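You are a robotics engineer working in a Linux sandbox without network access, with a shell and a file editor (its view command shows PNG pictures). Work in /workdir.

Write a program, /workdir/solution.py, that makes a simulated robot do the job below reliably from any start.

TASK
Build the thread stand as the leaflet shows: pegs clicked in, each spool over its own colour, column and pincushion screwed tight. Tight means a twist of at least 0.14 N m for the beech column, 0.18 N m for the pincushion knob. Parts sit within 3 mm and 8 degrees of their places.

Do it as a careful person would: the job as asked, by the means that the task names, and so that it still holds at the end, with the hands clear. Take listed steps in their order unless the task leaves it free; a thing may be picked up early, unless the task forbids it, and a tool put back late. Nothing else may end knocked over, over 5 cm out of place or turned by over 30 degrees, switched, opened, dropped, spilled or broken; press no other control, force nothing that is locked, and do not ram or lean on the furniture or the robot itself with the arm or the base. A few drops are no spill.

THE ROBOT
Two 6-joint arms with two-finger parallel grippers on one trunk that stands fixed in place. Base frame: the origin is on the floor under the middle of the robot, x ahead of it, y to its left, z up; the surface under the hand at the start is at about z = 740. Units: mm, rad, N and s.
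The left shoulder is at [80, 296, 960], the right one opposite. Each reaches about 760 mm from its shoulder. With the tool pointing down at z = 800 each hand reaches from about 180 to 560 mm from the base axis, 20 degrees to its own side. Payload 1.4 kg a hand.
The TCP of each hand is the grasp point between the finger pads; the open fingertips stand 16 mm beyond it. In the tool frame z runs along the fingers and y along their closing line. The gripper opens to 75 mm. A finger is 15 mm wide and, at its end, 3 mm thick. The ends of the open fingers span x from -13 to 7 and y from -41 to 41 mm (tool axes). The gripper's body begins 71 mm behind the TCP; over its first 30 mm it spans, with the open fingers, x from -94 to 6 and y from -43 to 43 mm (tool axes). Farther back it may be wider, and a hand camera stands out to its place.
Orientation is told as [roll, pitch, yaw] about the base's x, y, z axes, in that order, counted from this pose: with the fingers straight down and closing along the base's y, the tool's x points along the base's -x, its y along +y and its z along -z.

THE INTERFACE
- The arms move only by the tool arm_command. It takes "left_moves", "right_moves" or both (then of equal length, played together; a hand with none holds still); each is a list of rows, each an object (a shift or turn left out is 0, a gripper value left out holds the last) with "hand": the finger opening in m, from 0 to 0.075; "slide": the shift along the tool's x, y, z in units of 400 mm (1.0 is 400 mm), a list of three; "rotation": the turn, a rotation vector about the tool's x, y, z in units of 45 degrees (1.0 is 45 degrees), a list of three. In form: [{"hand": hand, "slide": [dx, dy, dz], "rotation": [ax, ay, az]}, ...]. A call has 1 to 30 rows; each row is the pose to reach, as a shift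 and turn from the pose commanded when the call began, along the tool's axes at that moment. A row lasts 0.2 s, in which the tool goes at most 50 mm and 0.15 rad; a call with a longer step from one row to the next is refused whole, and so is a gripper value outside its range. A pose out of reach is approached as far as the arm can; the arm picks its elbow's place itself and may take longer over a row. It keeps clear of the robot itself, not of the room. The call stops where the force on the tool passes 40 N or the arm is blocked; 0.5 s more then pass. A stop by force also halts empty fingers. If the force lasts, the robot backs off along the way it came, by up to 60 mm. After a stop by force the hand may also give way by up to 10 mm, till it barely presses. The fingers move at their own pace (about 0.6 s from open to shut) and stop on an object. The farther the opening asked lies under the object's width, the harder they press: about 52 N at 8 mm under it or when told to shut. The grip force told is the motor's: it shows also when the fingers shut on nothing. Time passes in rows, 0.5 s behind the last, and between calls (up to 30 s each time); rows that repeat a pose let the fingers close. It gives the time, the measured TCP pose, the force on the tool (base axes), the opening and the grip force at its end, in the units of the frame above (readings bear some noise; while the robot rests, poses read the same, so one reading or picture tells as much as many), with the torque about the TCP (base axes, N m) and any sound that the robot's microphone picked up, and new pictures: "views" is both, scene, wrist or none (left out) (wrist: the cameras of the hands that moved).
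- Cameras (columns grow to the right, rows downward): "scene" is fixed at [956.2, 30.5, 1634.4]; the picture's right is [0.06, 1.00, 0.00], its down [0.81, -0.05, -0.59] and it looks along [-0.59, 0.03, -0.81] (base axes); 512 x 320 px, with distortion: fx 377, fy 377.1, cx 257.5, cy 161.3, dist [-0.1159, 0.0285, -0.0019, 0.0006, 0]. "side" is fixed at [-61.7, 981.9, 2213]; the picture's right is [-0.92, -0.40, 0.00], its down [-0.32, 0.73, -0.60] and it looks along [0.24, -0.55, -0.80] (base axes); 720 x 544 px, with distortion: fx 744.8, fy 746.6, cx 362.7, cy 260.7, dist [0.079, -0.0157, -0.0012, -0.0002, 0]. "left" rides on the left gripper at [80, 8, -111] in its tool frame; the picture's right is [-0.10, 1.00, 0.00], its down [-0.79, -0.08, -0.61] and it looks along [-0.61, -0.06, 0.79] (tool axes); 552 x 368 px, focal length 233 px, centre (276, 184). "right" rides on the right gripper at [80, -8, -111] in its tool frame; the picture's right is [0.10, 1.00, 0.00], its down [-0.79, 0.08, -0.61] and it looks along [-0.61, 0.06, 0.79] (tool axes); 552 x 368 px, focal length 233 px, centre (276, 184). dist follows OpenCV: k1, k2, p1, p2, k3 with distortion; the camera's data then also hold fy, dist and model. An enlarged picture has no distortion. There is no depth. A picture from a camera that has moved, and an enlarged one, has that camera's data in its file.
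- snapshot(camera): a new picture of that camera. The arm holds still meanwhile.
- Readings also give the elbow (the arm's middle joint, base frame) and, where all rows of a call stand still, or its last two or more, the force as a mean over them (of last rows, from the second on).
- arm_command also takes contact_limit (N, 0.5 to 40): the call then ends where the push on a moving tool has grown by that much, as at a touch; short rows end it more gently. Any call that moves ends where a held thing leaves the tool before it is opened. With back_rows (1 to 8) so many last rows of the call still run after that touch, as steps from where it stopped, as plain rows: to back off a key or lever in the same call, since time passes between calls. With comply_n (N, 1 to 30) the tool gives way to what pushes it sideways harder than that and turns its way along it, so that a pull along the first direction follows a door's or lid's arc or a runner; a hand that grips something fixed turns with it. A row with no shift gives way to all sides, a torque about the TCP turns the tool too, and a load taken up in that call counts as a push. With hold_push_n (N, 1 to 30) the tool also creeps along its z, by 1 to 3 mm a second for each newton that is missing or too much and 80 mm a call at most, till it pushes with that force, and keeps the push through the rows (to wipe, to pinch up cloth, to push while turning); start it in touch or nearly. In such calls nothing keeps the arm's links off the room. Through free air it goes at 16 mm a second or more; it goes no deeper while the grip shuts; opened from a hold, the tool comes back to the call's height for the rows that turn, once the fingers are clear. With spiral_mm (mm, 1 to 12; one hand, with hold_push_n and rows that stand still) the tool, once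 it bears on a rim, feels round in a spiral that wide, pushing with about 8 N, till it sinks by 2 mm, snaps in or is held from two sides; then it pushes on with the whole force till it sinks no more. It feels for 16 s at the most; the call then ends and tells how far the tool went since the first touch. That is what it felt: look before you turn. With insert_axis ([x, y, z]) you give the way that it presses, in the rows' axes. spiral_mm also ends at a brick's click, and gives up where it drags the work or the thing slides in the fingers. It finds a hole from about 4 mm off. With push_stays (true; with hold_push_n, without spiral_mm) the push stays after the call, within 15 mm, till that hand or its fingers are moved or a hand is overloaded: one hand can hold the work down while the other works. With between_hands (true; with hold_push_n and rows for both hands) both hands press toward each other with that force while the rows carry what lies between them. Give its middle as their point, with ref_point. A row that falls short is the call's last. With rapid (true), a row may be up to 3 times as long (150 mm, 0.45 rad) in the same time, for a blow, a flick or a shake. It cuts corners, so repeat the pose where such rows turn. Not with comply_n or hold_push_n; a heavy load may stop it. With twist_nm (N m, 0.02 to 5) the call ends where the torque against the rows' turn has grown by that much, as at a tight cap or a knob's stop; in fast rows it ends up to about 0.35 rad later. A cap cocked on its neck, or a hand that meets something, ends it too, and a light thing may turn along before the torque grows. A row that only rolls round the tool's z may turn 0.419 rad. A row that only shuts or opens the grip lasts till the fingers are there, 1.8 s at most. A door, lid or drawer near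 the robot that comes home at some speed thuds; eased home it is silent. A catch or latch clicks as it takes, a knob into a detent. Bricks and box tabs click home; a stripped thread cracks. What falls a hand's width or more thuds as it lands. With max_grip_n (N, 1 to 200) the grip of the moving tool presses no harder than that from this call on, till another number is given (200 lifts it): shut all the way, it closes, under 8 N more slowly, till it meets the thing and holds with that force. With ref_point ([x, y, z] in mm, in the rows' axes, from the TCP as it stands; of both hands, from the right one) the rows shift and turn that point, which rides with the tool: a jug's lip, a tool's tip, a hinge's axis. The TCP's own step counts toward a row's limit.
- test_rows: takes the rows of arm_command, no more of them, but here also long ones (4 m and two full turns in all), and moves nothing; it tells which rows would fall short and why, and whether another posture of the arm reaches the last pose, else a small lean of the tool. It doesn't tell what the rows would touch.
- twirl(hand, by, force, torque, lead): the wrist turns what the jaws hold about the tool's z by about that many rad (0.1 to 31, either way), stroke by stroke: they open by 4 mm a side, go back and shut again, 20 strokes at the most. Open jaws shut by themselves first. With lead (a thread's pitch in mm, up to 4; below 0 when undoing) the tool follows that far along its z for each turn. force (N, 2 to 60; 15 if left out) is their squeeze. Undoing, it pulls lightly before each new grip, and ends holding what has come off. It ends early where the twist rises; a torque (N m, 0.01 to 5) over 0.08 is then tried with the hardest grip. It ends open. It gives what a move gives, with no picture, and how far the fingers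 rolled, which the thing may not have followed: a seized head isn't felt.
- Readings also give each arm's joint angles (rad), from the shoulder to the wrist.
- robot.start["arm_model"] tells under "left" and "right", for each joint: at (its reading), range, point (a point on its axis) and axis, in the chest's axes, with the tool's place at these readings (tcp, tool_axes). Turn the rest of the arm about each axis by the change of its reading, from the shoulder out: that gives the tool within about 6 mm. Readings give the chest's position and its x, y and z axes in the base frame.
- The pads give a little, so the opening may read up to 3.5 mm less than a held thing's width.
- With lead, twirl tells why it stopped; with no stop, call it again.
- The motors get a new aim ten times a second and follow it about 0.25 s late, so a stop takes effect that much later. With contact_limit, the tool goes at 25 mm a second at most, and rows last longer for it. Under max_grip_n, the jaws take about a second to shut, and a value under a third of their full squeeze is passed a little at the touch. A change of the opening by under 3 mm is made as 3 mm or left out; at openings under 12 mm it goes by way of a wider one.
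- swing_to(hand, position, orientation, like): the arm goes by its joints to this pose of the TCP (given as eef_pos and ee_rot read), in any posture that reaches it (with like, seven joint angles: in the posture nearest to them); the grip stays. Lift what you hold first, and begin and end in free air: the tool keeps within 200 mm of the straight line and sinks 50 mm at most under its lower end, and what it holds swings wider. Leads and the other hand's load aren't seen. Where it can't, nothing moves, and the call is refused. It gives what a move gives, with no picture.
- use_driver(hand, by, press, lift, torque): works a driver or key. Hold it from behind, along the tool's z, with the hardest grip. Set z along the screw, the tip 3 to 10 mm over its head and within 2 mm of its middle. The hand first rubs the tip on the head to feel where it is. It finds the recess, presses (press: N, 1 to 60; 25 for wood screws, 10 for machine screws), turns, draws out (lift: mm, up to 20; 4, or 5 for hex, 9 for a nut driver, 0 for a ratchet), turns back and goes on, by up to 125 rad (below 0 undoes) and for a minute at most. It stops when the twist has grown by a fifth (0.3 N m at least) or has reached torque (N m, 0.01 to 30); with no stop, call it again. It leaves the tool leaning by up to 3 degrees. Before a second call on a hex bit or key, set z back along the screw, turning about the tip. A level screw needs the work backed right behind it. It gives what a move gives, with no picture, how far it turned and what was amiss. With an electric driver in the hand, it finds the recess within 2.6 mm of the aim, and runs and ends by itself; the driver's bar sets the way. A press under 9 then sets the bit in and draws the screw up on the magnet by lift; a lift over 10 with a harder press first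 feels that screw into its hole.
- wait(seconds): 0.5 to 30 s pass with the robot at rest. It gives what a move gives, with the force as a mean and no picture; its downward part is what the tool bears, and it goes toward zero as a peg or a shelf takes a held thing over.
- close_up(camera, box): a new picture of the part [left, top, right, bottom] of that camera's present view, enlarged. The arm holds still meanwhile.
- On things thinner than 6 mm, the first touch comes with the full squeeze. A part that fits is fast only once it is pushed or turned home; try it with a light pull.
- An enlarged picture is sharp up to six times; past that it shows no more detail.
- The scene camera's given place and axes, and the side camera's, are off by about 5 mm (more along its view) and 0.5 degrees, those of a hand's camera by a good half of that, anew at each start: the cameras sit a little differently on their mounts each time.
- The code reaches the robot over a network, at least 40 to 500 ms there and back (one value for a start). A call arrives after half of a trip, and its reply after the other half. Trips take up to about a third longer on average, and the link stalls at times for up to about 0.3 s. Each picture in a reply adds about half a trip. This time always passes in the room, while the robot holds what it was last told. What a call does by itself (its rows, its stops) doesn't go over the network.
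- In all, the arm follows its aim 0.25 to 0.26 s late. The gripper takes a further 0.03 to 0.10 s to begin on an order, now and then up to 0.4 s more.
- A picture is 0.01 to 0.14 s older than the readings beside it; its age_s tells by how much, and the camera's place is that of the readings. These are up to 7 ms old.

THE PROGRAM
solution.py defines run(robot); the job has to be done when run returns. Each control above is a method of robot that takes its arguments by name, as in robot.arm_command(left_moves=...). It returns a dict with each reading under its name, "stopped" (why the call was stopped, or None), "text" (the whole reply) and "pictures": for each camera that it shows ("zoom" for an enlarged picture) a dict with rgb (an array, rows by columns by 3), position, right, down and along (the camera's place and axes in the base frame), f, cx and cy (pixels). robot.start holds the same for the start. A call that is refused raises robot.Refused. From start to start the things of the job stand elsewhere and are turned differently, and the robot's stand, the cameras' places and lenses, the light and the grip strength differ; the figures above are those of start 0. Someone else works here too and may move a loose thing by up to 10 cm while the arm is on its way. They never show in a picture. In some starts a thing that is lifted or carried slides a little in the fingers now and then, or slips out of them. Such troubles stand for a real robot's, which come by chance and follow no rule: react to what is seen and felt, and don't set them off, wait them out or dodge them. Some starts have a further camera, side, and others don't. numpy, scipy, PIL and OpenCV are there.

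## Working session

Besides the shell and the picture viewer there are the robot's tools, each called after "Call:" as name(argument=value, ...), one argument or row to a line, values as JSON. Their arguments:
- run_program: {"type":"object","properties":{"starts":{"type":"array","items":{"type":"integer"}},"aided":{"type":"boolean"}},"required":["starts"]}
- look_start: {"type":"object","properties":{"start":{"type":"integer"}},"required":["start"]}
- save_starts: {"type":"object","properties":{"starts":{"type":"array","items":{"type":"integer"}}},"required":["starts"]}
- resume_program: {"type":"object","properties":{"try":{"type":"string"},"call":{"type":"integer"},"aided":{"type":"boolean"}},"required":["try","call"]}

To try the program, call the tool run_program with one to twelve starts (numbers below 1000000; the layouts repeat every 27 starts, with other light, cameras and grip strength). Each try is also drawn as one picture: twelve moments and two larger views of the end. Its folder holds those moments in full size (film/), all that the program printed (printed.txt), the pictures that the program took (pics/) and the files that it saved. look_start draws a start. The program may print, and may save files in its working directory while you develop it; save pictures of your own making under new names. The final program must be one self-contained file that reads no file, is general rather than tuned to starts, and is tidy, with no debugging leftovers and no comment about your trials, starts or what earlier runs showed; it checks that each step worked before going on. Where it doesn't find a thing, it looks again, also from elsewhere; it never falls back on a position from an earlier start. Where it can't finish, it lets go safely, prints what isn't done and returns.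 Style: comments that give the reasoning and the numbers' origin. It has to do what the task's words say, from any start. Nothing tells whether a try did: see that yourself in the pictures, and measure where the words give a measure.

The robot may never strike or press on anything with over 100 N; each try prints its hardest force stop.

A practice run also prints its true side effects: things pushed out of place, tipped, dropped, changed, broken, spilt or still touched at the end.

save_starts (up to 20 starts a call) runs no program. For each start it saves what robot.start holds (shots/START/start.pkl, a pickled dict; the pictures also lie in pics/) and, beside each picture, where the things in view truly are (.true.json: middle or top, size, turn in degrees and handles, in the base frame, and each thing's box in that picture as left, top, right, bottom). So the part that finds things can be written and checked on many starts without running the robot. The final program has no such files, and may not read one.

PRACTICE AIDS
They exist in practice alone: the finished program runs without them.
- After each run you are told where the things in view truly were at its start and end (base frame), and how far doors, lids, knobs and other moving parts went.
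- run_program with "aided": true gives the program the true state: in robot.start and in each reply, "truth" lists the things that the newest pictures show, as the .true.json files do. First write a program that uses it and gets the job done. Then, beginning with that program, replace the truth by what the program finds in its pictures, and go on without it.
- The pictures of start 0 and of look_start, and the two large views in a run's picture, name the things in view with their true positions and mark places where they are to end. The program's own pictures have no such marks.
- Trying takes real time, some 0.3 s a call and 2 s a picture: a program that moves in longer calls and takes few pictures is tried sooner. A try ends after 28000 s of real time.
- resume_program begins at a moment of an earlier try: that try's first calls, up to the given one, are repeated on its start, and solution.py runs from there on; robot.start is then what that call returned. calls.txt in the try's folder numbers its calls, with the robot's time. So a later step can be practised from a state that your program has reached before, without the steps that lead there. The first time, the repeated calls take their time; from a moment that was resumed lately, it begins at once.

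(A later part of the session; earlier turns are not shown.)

```bash
cd /workdir
grep -v "piece" runs/019_start12/notes.txt | sed -n 1,130p | cut -c1-170
```

```text
     #1 find base sup 0.78 cov 0.83 [-100.1   10.7    6.7] [ 1.3 -2.7 17.9] T(321 -3 760 y-36 t0)
      new slots base True
     #2 base base sup 0.81 cov 1.00 [-4.2  0.4  0.9] [ 0.3  0.1 -0.2] T(321 -3 760 y-36 t0)
     #3 base base sup 0.75 cov 0.96 [ 2.6 -2.9  0.4] [0.2 0.1 0.2] T(321 -3 760 y-36 t0)
     #4 base base sup 0.75 cov 1.00 [-1.2 -0.7 -0.3] [-0.   0.3 -0. ] T(321 -3 760 y-36 t0)
     #11 find base sup 0.76 cov 1.00 [ 17.  -31.7  19. ] [-4.  -2.8  0.8] T(321 -3 760 y-36 t0)
     #12 base base sup 0.80 cov 1.00 [-4.1 -0.2  0.1] [-0.4 -0.1 -0.1] T(321 -3 760 y-36 t0)
     #13 base base sup 0.82 cov 0.98 [ 1.7 -1.9 -0.7] [ 0.  -0.3  0.2] T(321 -3 760 y-36 t0)
     #14 base base sup 0.78 cov 1.00 [0.1 0.5 0.8] [-0.  -0.1  0.4] T(321 -3 760 y-36 t0)
found bobbin [ 320.4 -301.   743.2] T(339 -299 750 y-127 t0)
found column [473.8 392.7 743.1] T(493 389 796 y-90 t0)
found peg [274.3 395.2 747.2] T(293 393 780 y-90 t0)
found bobbin [ 354.4 -249.2  742.9] T(373 -247 750 y-168 t0)
found peg [354.6 266.3 746.7] T(374 263 780 y-90 t0)
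found peg [354.2 357.8 746.7] T(373 353 780 y-90 t0)
found white spool [ 300.9 -361.8  743. ] T(319 -359 764 y41 t0)
found peg [274.3 310.4 746.9] T(294 308 780 y-90 t0)
found green spool [ 361.9 -356.5  743.3] T(380 -353 764 y-167 t0)
found red spool [ 261.7 -240.4  743.2] T(280 -239 764 y-87 t0)
found shelf [459.7 261.4 742.9] T(479 259 757 y-70 t0)
found yellow spool [ 305.5 -198.1  743.1] T(325 -196 764 y-28 t0)
found pincushion [ 460.6 -373.8  743.2] 
found peg [271.5 230.4 746.8] T(294 223 780 y-90 t0)
     #21 confirm blue spool sup 0.26 cov 1.00 [ 7.7 30.7 -5.5] [-7.9 40.5 59.3] T(325 -196 764 y-28 t0)
     #22 confirm blue spool sup 0.24 cov 1.00 [-12.6  27.   -5.6] [-27.8  39.5 115.9] T(325 -196 764 y-28 t0)
     #23 confirm bobbin sup 0.28 cov 1.00 [  1.5 -11.4   3.9] [  0.2  -4.3 -59.8] T(373 -247 750 y-168 t0)
     #24 confirm bobbin sup 0.26 cov 1.00 [ 9.1 -3.8  3.9] [  8.3  -7.5 -24.2] T(373 -247 750 y-168 t0)
PLAN column call 59 t=207 real 343 [(np.float64(0.1), 'left', np.float64(0.0))]
     #25 spot column sup 0.63 cov 1.00 [ 0.8 -2.3  3.1] [ 1.2  0.  -1.2] T(493 389 796 y-90 t0)
      new slots column True
   down [0.8 1.3 2.9] [ 0.1 -0.1  0.2]
     #26 spot column sup 0.64 cov 1.00 [-1.3 -0.3 -0.4] [1.2 0.1 0.1] T(493 389 796 y-90 t0)
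   aimed [1.5 0.5 0.3] [-1.   0.1 -0.1]
   shut column 25.6
     #27 held column sup 0.64 cov 0.80 [-1.   0.6 -0.5] [-0.6 -1.1 -0. ] T(493 389 822 y-90 t1)
     #28 held column sup 0.63 cov 0.78 [ 0.2 -0.5  0.2] [0.5 0.2 0. ] T(326 -9 849 y149 t2)
     #29 base base sup 0.79 cov 0.75 [-0.6  0.   0.2] [-0.1 -0.1 -0.1] T(321 -3 760 y-36 t0)
   line_up aside 1.5 tilt 0.8 height 18.8
     #30 held column sup 0.65 cov 0.78 [-0.   0.   0.2] [-0.   0.2  0. ] T(323 -4 839 y149 t0)
     #31 base base sup 0.79 cov 0.76 [-1.2 -0.1 -0.2] [ 0.1 -0.1 -0.1] T(321 -3 760 y-36 t0)
   line_up aside 2.3 tilt 0.3 height 8.4
   aimed [-0.  0.]
   lowered [-1.6  0.1 -3.6] [-3.1  3.3  2.3]
     #32 base base sup 0.79 cov 0.77 [-0.5 -1.1 -0.2] [-0.1 -0.  -0. ] T(321 -3 760 y-36 t0)
   slid [-0.4  1.5  6.7] [ 3.2 -3.4  3.9]
   strokes left [   0.    30.9 -140.9]
     #33 base base sup 0.80 cov 0.95 [0.5 1.6 0. ] [0.1 0.2 0.2] T(321 -3 760 y-36 t0)
   shut column 25.5
     #34 base base sup 0.78 cov 0.80 [ 0.6 -0.3  0.4] [-0.1 -0.1  0.1] T(321 -3 760 y-36 t0)
   shut column 25.5
     #35 base base sup 0.77 cov 0.79 [-0.7 -0.1 -0. ] [-0.1  0.  -0.1] T(321 -3 760 y-36 t0)
   shut column 25.6
     #36 base base sup 0.78 cov 0.79 [ 0.3 -0.2  0.1] [-0.1 -0.2  0. ] T(321 -3 760 y-36 t0)
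   shut column 25.5
     #37 base base sup 0.78 cov 0.80 [ 0.9  0.7 -0. ] [-0.1 -0.   0.2] T(321 -3 760 y-36 t0)
   shut column 25.6
     #38 base base sup 0.78 cov 0.79 [-1.1 -0.6  0. ] [-0.1  0.  -0.1] T(321 -3 760 y-36 t0)
   shut column 25.6
     #39 base base sup 0.78 cov 0.80 [0. 0. 0.] [-0.  -0.  -0.1] T(321 -3 760 y-36 t0)
   shut column 25.5
     #40 base base sup 0.79 cov 0.80 [ 0.2 -0.3  0. ] [-0.1  0.   0.1] T(321 -3 760 y-36 t0)
   shut column 25.6
     #41 base base sup 0.80 cov 0.79 [-0.1  0.5 -0. ] [ 0.  -0.  -0.1] T(321 -3 760 y-36 t0)
   shut column 25.5
   screwed 25.5 0.39 False
     #42 base base sup 0.80 cov 0.94 [ 0.5 -0.2  0. ] [ 0.  -0.1  0. ] T(321 -3 760 y-36 t0)
     #43 inspect column sup 0.41 cov 1.00 [-0.2  0.   2.7] [-0.6 -0.2 -3.6] T(321 -3 818 y149 t0)
   excess 2.7
PLAN peg call 194 t=523 real 736 [(np.float64(0.1), 'left', np.float64(0.0)), (np.float64(0.1), 'left', np.float64(0.0)), (np.float64(0.1), 'left', np.float64(0.0)), (np.
     #44 spot peg sup 0.71 cov 1.00 [ 1.6 -4.6 -2.5] [0.  0.1 0.5] T(294 308 780 y-90 t0)
      new slots peg True
   down [-1.9  0.1 -0.3] [ 0.1  0.2 -0. ]
     #45 spot peg sup 0.73 cov 1.00 [ 0.6  0.1 -1. ] [-0.1 -0.2 -0. ] T(294 308 780 y-90 t0)
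   aimed [-2.1 -0.1 -0.1] [ 0.2  0.2 -0.1]
   shut peg 6.7
     #46 held peg sup 0.59 cov 0.38 [-0.1  0.1  0.1] [ 0.1 -0.5  0. ] T(296 308 814 y-90 t1)
     #47 held peg sup 0.65 cov 0.40 [ 1.8  0.2 -4.2] [ 0.2 -1.6  0. ] T(327 52 828 y-104 t3)
     #48 base base sup 0.81 cov 0.81 [ 0.1 -0.3 -0. ] [-0.  -0.1 -0. ] T(321 -3 760 y-36 t0)
   line_up aside 2.0 tilt 1.6 height 23.7
     #49 held peg sup 0.56 cov 0.37 [-1.8 -0.2  4.3] [-0.1  1.8 -0. ] T(325 56 814 y-103 t1)
     #50 base base sup 0.81 cov 0.79 [-0.8  0.5 -0.3] [ 0.1  0.1 -0. ] T(321 -3 760 y-36 t0)
   line_up aside 3.0 tilt 1.9 height 5.2
   aimed [-0.4  0.3]
     #51 held peg sup 0.54 cov 0.38 [ 0.1  0.1 -0.2] [-0.  0. -0.] T(322 57 815 y-104 t2)
     #52 base base sup 0.81 cov 0.78 [-0.1  0.1  0.1] [ 0.1  0.1 -0.1] T(321 -3 760 y-36 t0)
   line_up aside 0.6 tilt 2.0 height 6.0
   aimed [-0.4  0.4]
   lowered [-0.9  0.2 -0.7] [-6.7  4.9  4.5]
   coaxed [-1.6 -1.1 -0.8] [-2.2  1.3  6.8]
   MISSED (0, 0)
     #53 held peg sup 0.59 cov 0.36 [-1.5 -0.1  3.6] [-0.3  1.7  0. ] T(322 58 814 y-104 t1)
     #54 base base sup 0.79 cov 0.78 [ 0.5 -0.7  0.3] [-0.1 -0.1  0. ] T(321 -3 760 y-36 t0)
   line_up aside 3.5 tilt 1.9 height 1.4
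     #55 held peg sup 0.60 cov 0.38 [ 0.1 -0.  -0. ] [ 0.  0. -0.] T(319 58 818 y-104 t3)
     #56 base base sup 0.79 cov 0.79 [ 0.7  0.1 -0. ] [-0.1 -0.1  0.2] T(321 -3 760 y-36 t0)
   line_up aside 1.1 tilt 0.4 height 5.7
   aimed [-0.3  0.4]
   lowered [-3.3  1.  -4.5] [-5.   3.2  2.6]
     #57 base base sup 0.77 cov 0.76 [-0.9  0.3 -0.6] [-0.1  0.1 -0.1] T(321 -3 760 y-36 t0)
   pressed 9 [-3.5  0.7 -4.6] [-3.2  2.8 11.1] False
   pressed 14 [-4.6 -0.  -5. ] [-0.9  2.6 16.5] False
   pressed 19 [-4.4  0.8 -5.1] [-3.6  2.8 21.1] False
   pressed 24 [-4.9  0.8 -6.7] [-1.2  0.1 27.5] False
   pressed 29 [ -7.2   2.7 -10.7] [-0.5  1.8 30. ] False
   MISSED (0, 0)
     #58 held peg sup 0.49 cov 0.27 [-2.1 -0.3  3.6] [-0.2  2.7  0. ] T(321 57 823 y-105 t2)
     #59 base base sup 0.79 cov 0.81 [ 0.2 -0.3  0.2] [ 0.  -0.1 -0.1] T(321 -3 760 y-36 t0)
   line_up aside 5.8 tilt 3.6 height 5.4
     #60 held peg sup 0.51 cov 0.27 [0.  0.2 0.1] [-0.1  0.1  0. ] T(313 59 823 y-105 t5)
     #61 base base sup 0.76 cov 0.80 [-0.  -0.5 -0.1] [ 0.  -0.1 -0. ] T(321 -3 760 y-36 t0)
   line_up aside 0.9 tilt 0.3 height 6.5
   aimed [0.1 0.1]
   lowered [-3.2 -0.1 -4.3] [-4.2  2.4  2.3]
     #62 base base sup 0.75 cov 0.75 [-0.2 -0.1 -0.2] [-0.1 -0.   0. ] T(321 -3 760 y-36 t0)
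   pressed 9 [-11.8   7.7 -17.4] [-0.5 -0.9  4.6] False
   MISSED (1.5, 0)
     #63 held peg sup 0.51 cov 0.28 [-1.3  0.1  3.7] [-0.3  1.9  0. ] T(315 58 824 y-105 t5)
     #64 base base sup 0.77 cov 0.81 [-0.   0.   0.1] [-0.  0. -0.] T(321 -3 760 y-36 t0)
   line_up aside 3.1 tilt 1.6 height 4.0
   aimed [-0.3  0.5]
     #65 held peg sup 0.55 cov 0.27 [ 0.2  0.1 -0.1] [-0.2  1.1  0. ] T(313 59 825 y-105 t5)
     #66 base base sup 0.76 cov 0.80 [ 1.2  1.3 -0.3] [0.  0.  0.1] T(321 -3 760 y-36 t0)
   line_up aside 2.4 tilt 2.7 height 4.0
     #67 held peg sup 0.48 cov 0.28 [-0.  -0.1  0.1] [-0.1  0.2  0. ] T(314 61 828 y-105 t8)
     #68 base base sup 0.76 cov 0.84 [ 0.  -0.7  0.4] [-0. -0. -0.] T(321 -3 760 y-36 t0)
   line_up aside 1.3 tilt 0.4 height 7.6
   aimed [-0.   0.1]
   lowered [-2.9  1.4 -5.7] [-3.7  3.7  1.9]
     #69 base base sup 0.75 cov 0.78 [-0.1  0.4 -0.4] [-0.1  0.1  0. ] T(321 -3 760 y-36 t0)
   pressed 9 [-12.4   8.4 -18.7] [-0.7  0.   3.4] False
```

```bash
cd /workdir && python3 vw.py 019_start12 45 46 47 53 58 67
```

```text
(368, 552, 3)
```

View /workdir/v/m.png

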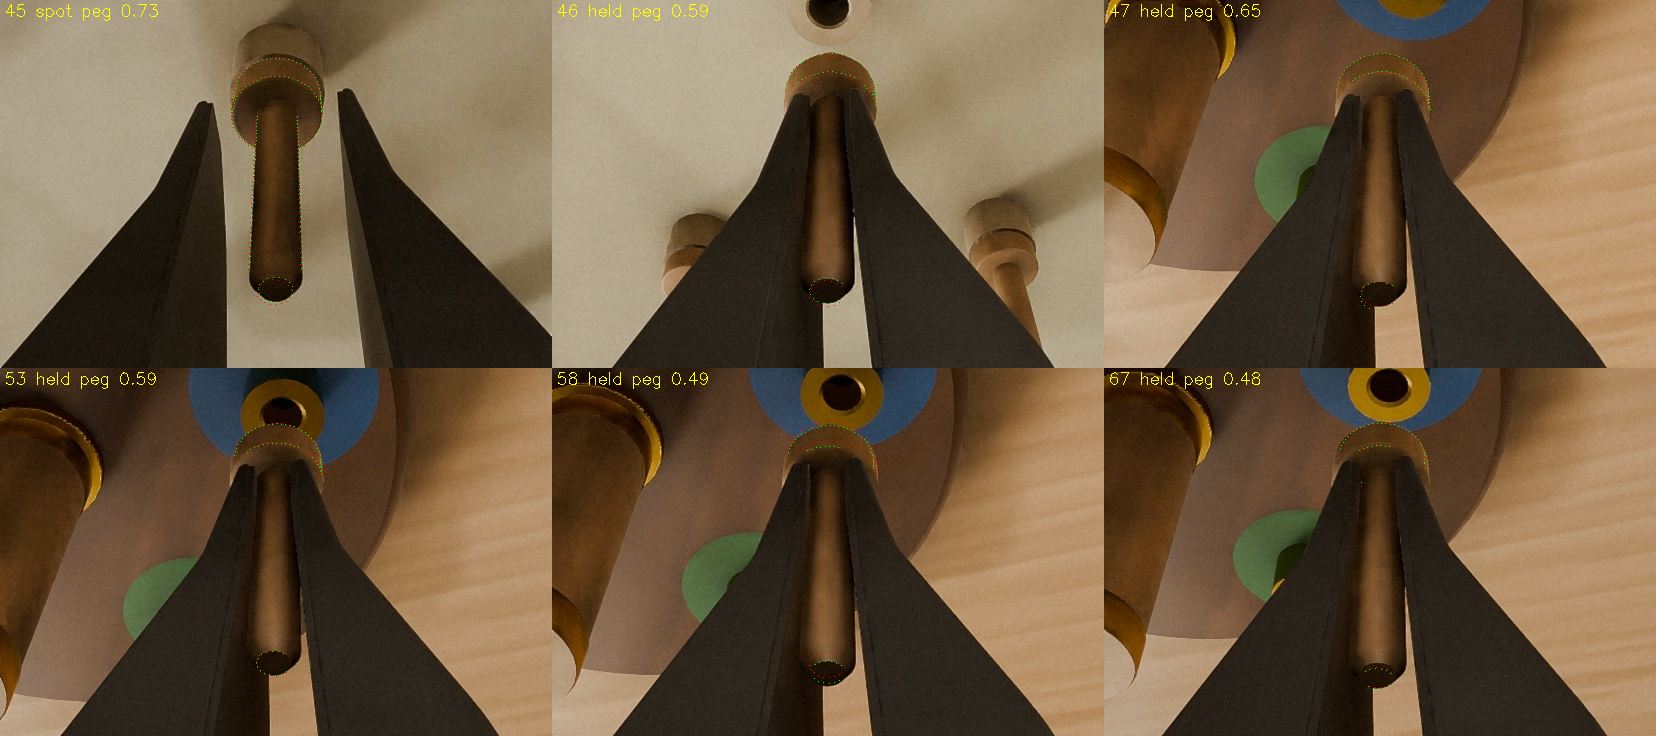

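```bash
cd /workdir && grep -v "piece\|base base sup 0.[678]\|shut column\|new slots" runs/019_start20/notes.txt | sed 's/np.float64//g' | sed -n 14,175p | cut -c1-150
```

```text
found yellow spool [ 432.9 -210.1  743. ] T(434 -203 764 y147 t0)
found blue spool [ 428.6 -326.1  743. ] T(435 -316 764 y-72 t0)
found peg [477.1 358.3 746.9] T(469 363 780 y-85 t0)
found white spool [ 365.1 -347.9  743. ] T(371 -339 764 y-131 t0)
PLAN column call 48 t=126 real 217 [((0.5), 'left', 20)]
     #21 spot column sup 0.68 cov 1.00 [-3.2  0.6  2.6] [ 0.8 -0.7  0.1] T(585 409 796 y-85 t0)
   down [ 1.4 -1.  -1.9] [-0.  -0.1 -0.3]
     #22 spot column sup 0.68 cov 0.95 [ 1.2 -1.  -1.4] [ 0.4 -0.7  0. ] T(585 409 796 y-85 t0)
   aimed [ 0.2  0.  -0.4] [-0.2 -0.1  0.2]
     #23 held column sup 0.69 cov 0.74 [ 0.   0.2 -0.1] [-0.3 -0.8  0.1] T(582 409 819 y-85 t1)
     #24 held column sup 0.67 cov 0.74 [0.  0.1 0. ] [-0.1 -0.1  0. ] T(460 19 850 y-135 t1)
   line_up aside 1.3 tilt 0.3 height 18.8
     #26 held column sup 0.63 cov 0.74 [ 0.  -0.1 -0.1] [ 0.1 -0.  -0. ] T(459 21 842 y-135 t0)
   line_up aside 1.4 tilt 0.2 height 10.9
   aimed [-0.3  0.3]
   lowered [-0.3  1.  -0.4] [-2.2  1.5  3.9]
   coaxed [ 0.   2.6 -8.7] [-0.4  1.   5.5]
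   slid [-2.1  1.1  5.6] [-0.6 -0.6  1.1]
   strokes left [  10.    50.9 -120.9]
   screwed 25.5 0.27999999999999997 False
     #40 inspect column sup 0.35 cov 1.00 [-0.2  0.1  3.1] [-0.4 -0.7 -1.7] T(456 24 818 y-135 t0)
   excess 3.1
SETBACK the column is tight but not down call 181 t=486 real 655
   strokes left [  10.    50.9 -120.9]
   screwed 0.5 0.5399999999999999 False
     #44 inspect column sup 0.47 cov 1.00 [-0.1 -0.1  2.3] [ 0.1 -0.5  3.1] T(456 24 818 y-135 t0)
   excess 2.3
PLAN peg call 195 t=519 real 686 [((0.2), 'left', (0.0)), ((0.2), 'left', (0.0)), ((0.4), 'left', 10), ((0.8), 'left', 20), ((1.1), 'left', 20)]
     #45 spot peg sup 0.75 cov 1.00 [ 1.1 -3.  -2.3] [ 0.  -0.5  0. ] T(469 363 780 y-85 t0)
   down [1.  0.9 0.5] [ 0.1  0.1 -0.3]
     #46 spot peg sup 0.72 cov 1.00 [ 1.7  0.3 -1.4] [ 0.2 -0.5  1.6] T(469 363 780 y-85 t0)
   aimed [-0.   0.6  1.2] [ 0.2  0.  -1.2]
   shut peg 6.6
     #47 held peg sup 0.58 cov 0.52 [ 0.9 -0.4 -2.2] [ 0.5  0.9 -0.2] T(469 364 813 y-85 t0)
     #48 held peg sup 0.62 cov 0.52 [-1.8 -0.2  3.6] [-0.1 -1.   0. ] T(515 -8 830 y-143 t3)
   line_up aside 5.8 tilt 1.1 height 20.7
     #50 held peg sup 0.57 cov 0.51 [ 0.  -0.1 -0.3] [ 0.5  0.1 -0.2] T(512 -4 825 y-143 t1)
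   line_up aside 2.1 tilt 0.4 height 15.2
     #52 held peg sup 0.53 cov 0.52 [-0.1 -0.   0.1] [-0.3 -0.   0.1] T(511 -1 817 y-143 t1)
   line_up aside 1.5 tilt 0.1 height 7.2
   aimed [ 0.2 -0.1]
   lowered [-0.6 -0.8 -0.4] [-1.2  0.7  4.2]
   coaxed [ 0.  -0.8 -0. ] [-4.4  3.9  6.7]
   MISSED (0, 0)
     #54 held peg sup 0.49 cov 0.52 [0.  0.  0.2] [-0.2  0.2  0.1] T(510 -1 814 y-143 t0)
   line_up aside 1.7 tilt 0.3 height 4.9
   aimed [-0.3  0.1]
   lowered [-1.   1.  -0.9] [-0.9 -0.1  4.4]
   coaxed [-1.1 -0.2 -0.5] [-3.8  2.8  8.5]
   MISSED (0, 0)
     #56 held peg sup 0.52 cov 0.53 [ 0.1 -0.   0.1] [ 0.   0.2 -0. ] T(511 -2 813 y-144 t1)
   line_up aside 1.9 tilt 0.4 height 3.0
   aimed [-1.5 -0.8]
   lowered [-2.2  1.9 -0.8] [-4.2  2.7  3.9]
   coaxed [-1.2  1.8 -0.6] [-7.   5.   6.4]
   MISSED (1.5, 0)
     #58 held peg sup 0.51 cov 0.54 [ 0.  0. -0.] [-0.1  0.   0. ] T(509 0 815 y-144 t1)
   line_up aside 4.6 tilt 0.3 height 5.4
   aimed [-0.4  0.4]
     #60 held peg sup 0.61 cov 0.54 [-0.1  0.   0. ] [-0.  -0.2  0. ] T(511 -2 816 y-144 t1)
   line_up aside 1.6 tilt 0.6 height 6.0
   aimed [ 0.3 -0.1]
   lowered [-0.6 -0.3 -0.7] [-2.7  0.9  3.5]
   coaxed [-0.2 -4.  -4.2] [ 4.6 -1.7  5.7]
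   pressed 9 [ 0.9 -2.8 -6.5] [-4.   3.1 10.5] False
      !! 259 heard: snap
   pressed 14 [  0.7  -2.9 -10.8] [-5.5  3.3 15.6] True
     #64 inspect peg sup 0.64 cov 1.00 [ 0.  -0.   0.4] [ 0.4 -0.3  0.2] T(512 -3 798 y-144 t0)
   excess 0.4
PLAN peg call 264 t=643 real 867 [((0.2), 'left', (0.0)), ((0.2), 'left', (0.0)), ((0.4), 'left', 10), ((0.8), 'left', 20)]
     #65 spot peg sup 0.75 cov 1.00 [ 2.1 -2.  -1.9] [-0.1 -0.4 -0. ] T(401 227 780 y-85 t0)
   down [-0.1  1.1 -1.7] [-0.   0.5 -0.1]
     #66 spot peg sup 0.71 cov 1.00 [ 0.9 -0.6 -0.9] [ 0.  -0.3  0.4] T(401 227 780 y-85 t0)
   aimed [-0.3  1.  -1.4] [-0.7  0.6  0. ]
   shut peg 6.6
     #67 held peg sup 0.56 cov 0.49 [ 0.3 -0.2 -1.2] [ 0.1  1.4 -0. ] T(402 226 813 y-85 t1)
     #68 held peg sup 0.57 cov 0.49 [-0.9 -0.2  0.8] [ 0.4 -3.2 -0.1] T(451 -41 832 y-101 t4)
   line_up aside 1.4 tilt 2.8 height 24.2
     #70 held peg sup 0.52 cov 0.49 [ 0.  -0.1  0.2] [ 0.1 -0.1 -0. ] T(448 -40 822 y-102 t0)
   line_up aside 3.0 tilt 0.5 height 13.6
     #72 held peg sup 0.55 cov 0.50 [ 0.1  0.1 -0.8] [-0.3 -0.5  0.1] T(450 -43 821 y-102 t0)
   line_up aside 3.4 tilt 0.9 height 13.4
     #74 held peg sup 0.51 cov 0.49 [-0.3  0.  -0. ] [-0.  -1.3  0. ] T(450 -40 818 y-102 t1)
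   line_up aside 0.9 tilt 1.0 height 10.4
   aimed [ 0.2 -0.1]
   lowered [0.6 0.4 1. ] [-3.5  2.8  4.5]
   coaxed [ 2.1 -1.4 -2. ] [0.5 0.2 6. ]
   pressed 9 [ 2.4 -2.2 -3.7] [-4.1  3.8 11. ] False
   pressed 14 [ 2.4 -2.1 -5. ] [-0.8  0.9 17.6] False
      !! 294 heard: snap
   pressed 19 [ 2.3 -2.2 -8.1] [-1.4  2.4 21.5] True
     #78 inspect peg sup 0.67 cov 1.00 [ 0.1 -0.1  1.4] [ 0.4 -0.1 -8. ] T(449 -38 798 y-102 t2)
   excess 1.4
PLAN peg call 299 t=708 real 956 [((0.2), 'left', (0.0)), ((0.2), 'left', (0.0)), ((0.4), 'left', 10)]
     #79 spot peg sup 0.70 cov 1.00 [ 0.3 -1.3 -1.3] [ 0.  -0.4  0. ] T(477 274 780 y-85 t0)
   down [-0.3  1.7 -2. ] [-0.1  0.2  0.3]
     #80 spot peg sup 0.65 cov 1.00 [ 0.3 -1.  -0.8] [-0.  -0.6 -0.1] T(477 274 780 y-85 t0)
   aimed [ 0.2 -0.3 -1.6] [-0.9  0.1  0.1]
   shut peg 6.5
     #81 held peg sup 0.50 cov 0.48 [-0.5 -0.3 -0.5] [-0.1 -1.3  0. ] T(479 274 811 y-84 t1)
     #82 held peg sup 0.37 cov 0.48 [-1.1 -0.3  3.6] [ 0.   2.4 -0. ] T(502 66 825 y-70 t1)
     #83 held peg sup 0.48 cov 0.91 [ -2.5  -2.1 -17.7] [  1.9 -31.6   0.2] T(502 66 825 y-70 t1)
   line_up aside 6.6 tilt 31.4 height 34.9
     #85 held peg sup 0.45 cov 0.97 [ 3.4  0.5 -5.4] [-0.5  1.2 -0.2] T(467 84 794 y-70 t24)
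   line_up aside 44.1 tilt 20.8 height 9.9
     #87 held peg sup 0.33 cov 0.95 [0.5 1.5 4.7] [-1.4  2.6 -0.5] T(470 82 794 y-69 t24)
     #88 held peg sup 0.56 cov 0.55 [-1.1  1.5 16.1] [ 0.1 19.3  0. ] T(470 82 794 y-69 t24)
   line_up aside 34.9 tilt 12.2 height -6.4
     #90 held peg sup 0.47 cov 0.50 [-0.5 -0.2  1. ] [0.1 0.  0. ] T(488 79 809 y-69 t11)
   line_up aside 19.6 tilt 5.5 height 6.1
     #92 held peg sup 0.41 cov 0.48 [-0.2 -0.   0.2] [-0.4  0.5 -0. ] T(484 77 807 y-69 t12)
   line_up aside 20.7 tilt 3.8 height 3.8
     #94 held peg sup 0.42 cov 0.48 [ 0.1  0.  -0. ] [-0.  -0.3 -0. ] T(488 75 812 y-69 t11)
      REJECTED base
     #96 find base sup 0.73 cov 0.98 [ 6.6 -1.7  1.1] [-0.2 -0.4  0.1] T(456 24 760 y64 t0)
SETBACK the base has been found again call 331 t=779 real 1057
PLAN peg call 331 t=779 real 1057 [((2.5), 'left', None), ((2.6), 'left', None), ((3.0), 'left', None)]
     #97 held peg sup 0.39 cov 0.82 [ 2.5  0.7 -4.6] [0.  0.5 0. ] T(349 88 1013 y-118 t7)
     #98 held peg sup 0.44 cov 0.20 [-16.1  -1.7  15.1] [  0.1 -10.4   0. ] T(349 88 1013 y-118 t7)
     #99 held peg sup 0.28 cov 0.26 [ 0.6 -0.4  0.4] [0.4 0.3 0.1] T(500 64 837 y-10 t22)
     #100 held peg sup 0.67 cov 0.45 [ 17.9   1.8 -15.4] [-0.6 18.7 -0. ] T(500 64 837 y-10 t22)
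   line_up aside 22.9 tilt 13.5 height 34.6
     #102 held peg sup 0.61 cov 0.47 [-1.  -0.1  2.9] [-0.3  0.8  0. ] T(504 73 811 y-9 t4)
   line_up aside 6.3 tilt 2.1 height 4.7
     #104 held peg sup 0.64 cov 0.47 [ 0.2 -0.  -0.4] [ 0.  -0.4 -0. ] T(499 70 808 y-9 t3)
   line_up aside 0.9 tilt 0.4 height 1.7
     #106 held peg sup 0.62 cov 0.47 [ 0.5  0.  -0.7] [ 0.1  0.7 -0. ] T(501 69 814 y-9 t4)
   line_up aside 1.6 tilt 0.2 height 9.0
   aimed [-0.2 -0.5]
   lowered [-0.6 -0.4  0.3] [-9.1  4.6  4.8]
   coaxed [-0.2 -0.8 -2. ] [-4.5  2.8  5.6]
   pressed 9 [-0.3 -1.  -2.5] [-2.2  1.3 12.1] False
      !! 356 heard: snap
   pressed 14 [-0.2 -1.2 -6.7] [-2.2  0.4 16.3] True
     #110 inspect peg sup 0.63 cov 1.00 [-0.1 -0.2  2.5] [-0.4  0.2 -6.4] T(500 70 798 y-9 t2)
   excess 2.5
PLAN peg call 361 t=833 real 1142 [((0.2), 'left', (0.0)), ((0.3), 'left', (0.0))]
     #111 spot peg sup 0.69 cov 1.00 [ 0.7 -3.4 -1.8] [ 0.1 -0.2 -0.1] T(385 396 780 y-85 t0)
   down [-0.2 -0.  -2.7] [-0.1  0.3 -0. ]
     #112 spot peg sup 0.65 cov 1.00 [ 0.9 -0.1 -1.2] [ 0.2 -0.3  0. ] T(385 396 780 y-85 t0)
   aimed [ 0.8 -0.6 -0.1] [ 0.1  0.  -0.2]
   shut peg 6.6
     #113 held peg sup 0.54 cov 0.49 [ 1.3 -0.4 -2.8] [ 0.1  1.  -0. ] T(385 396 811 y-85 t1)
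     #114 held peg sup 0.66 cov 0.50 [-0.6  0.   0. ] [ 0.2 -3.2  0. ] T(431 74 826 y-101 t3)
   line_up aside 3.0 tilt 3.3 height 21.0
     #116 held peg sup 0.61 cov 0.51 [ 0.2  0.1 -0. ] [-0.   0.6 -0. ] T(432 76 817 y-101 t1)
   line_up aside 0.5 tilt 0.7 height 11.6
   aimed [-0.   0.1]
   lowered [-0.1 -1.   1.4] [-8.9  4.2  4.3]
   coaxed [ 0.  -0.4 -1.2] [-6.6  3.2  5.5]
   pressed 9 [-0.8 -0.8 -2.2] [-3.2  2.1 11.9] False
      !! 385 heard: snap
   pressed 14 [-1.2 -0.4 -6.7] [-4.6  3.  14.4] True
     #120 inspect peg sup 0.67 cov 1.00 [-0.4 -0.   3.4] [ 0.4  1.  -7.6] T(428 78 798 y-101 t2)
   excess 3.4
   shut peg 6.5
     #123 inspect peg sup 0.66 cov 1.00 [ 0.1 -0.1  1.5] [ 0.   0.1 -6.3] T(428 78 798 y-101 t2)
   excess 1.5
PLAN peg call 400 t=912 real 1242 [((0.2), 'left', (0.0))]
     #124 spot peg sup 0.69 cov 1.00 [-0.4 -2.6 -1.4] [ 0.  -0.1  0. ] T(393 311 780 y-85 t0)
   down [ 1.4 -0.6 -0.8] [ 0.  -0.2 -0.4]
     #125 spot peg sup 0.61 cov 1.00 [ 1.2 -0.3 -1.1] [ 0.  -0.2  0. ] T(393 311 780 y-85 t0)
```

```bash
cd /workdir && ls && wc -l src/*.py
```

```text
a1.py
a2.py
a3.py
a4.py
a5.py
a6.py
b1.py
b2.py
ba.py
build.py
cal12.py
det.py
geo.py
lib.py
mock.py
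mos.py
off.py
pics
runs
shots
solution.py
src
start0
t1.py
t10.py
t11.py
t12.py
t13.py
t14.py
t15.py
t16.py
t17.py
t18.py
t19.py
t2.py
t20.py
t21.py
t3.py
t4.py
t5.py
t6.py
t7.py
t8.py
t9.py
tile.py
tr.py
v
vw.py
    49 src/dev.py
    27 src/e1.py
    26 src/e2.py
    24 src/e3.py
    35 src/e4.py
    31 src/e5.py
    28 src/e6.py
    66 src/exp_lib.py
   166 src/p1_geometry.py
   294 src/p2_arm.py
   262 src/p3_parts.py
   220 src/p4_vision.py
   230 src/p5_bench.py
   156 src/p6_find.py
   173 src/p7_plan.py
   291 src/p8_skills.py
   159 src/p9_job.py
    83 src/vis0.py
    79 src/x_col.py
    41 src/x_lib.py
    44 src/x_peg.py
    43 src/x_photo.py
    28 src/x_survey.py
    17 src/x_tmp.py
  2572 total
```

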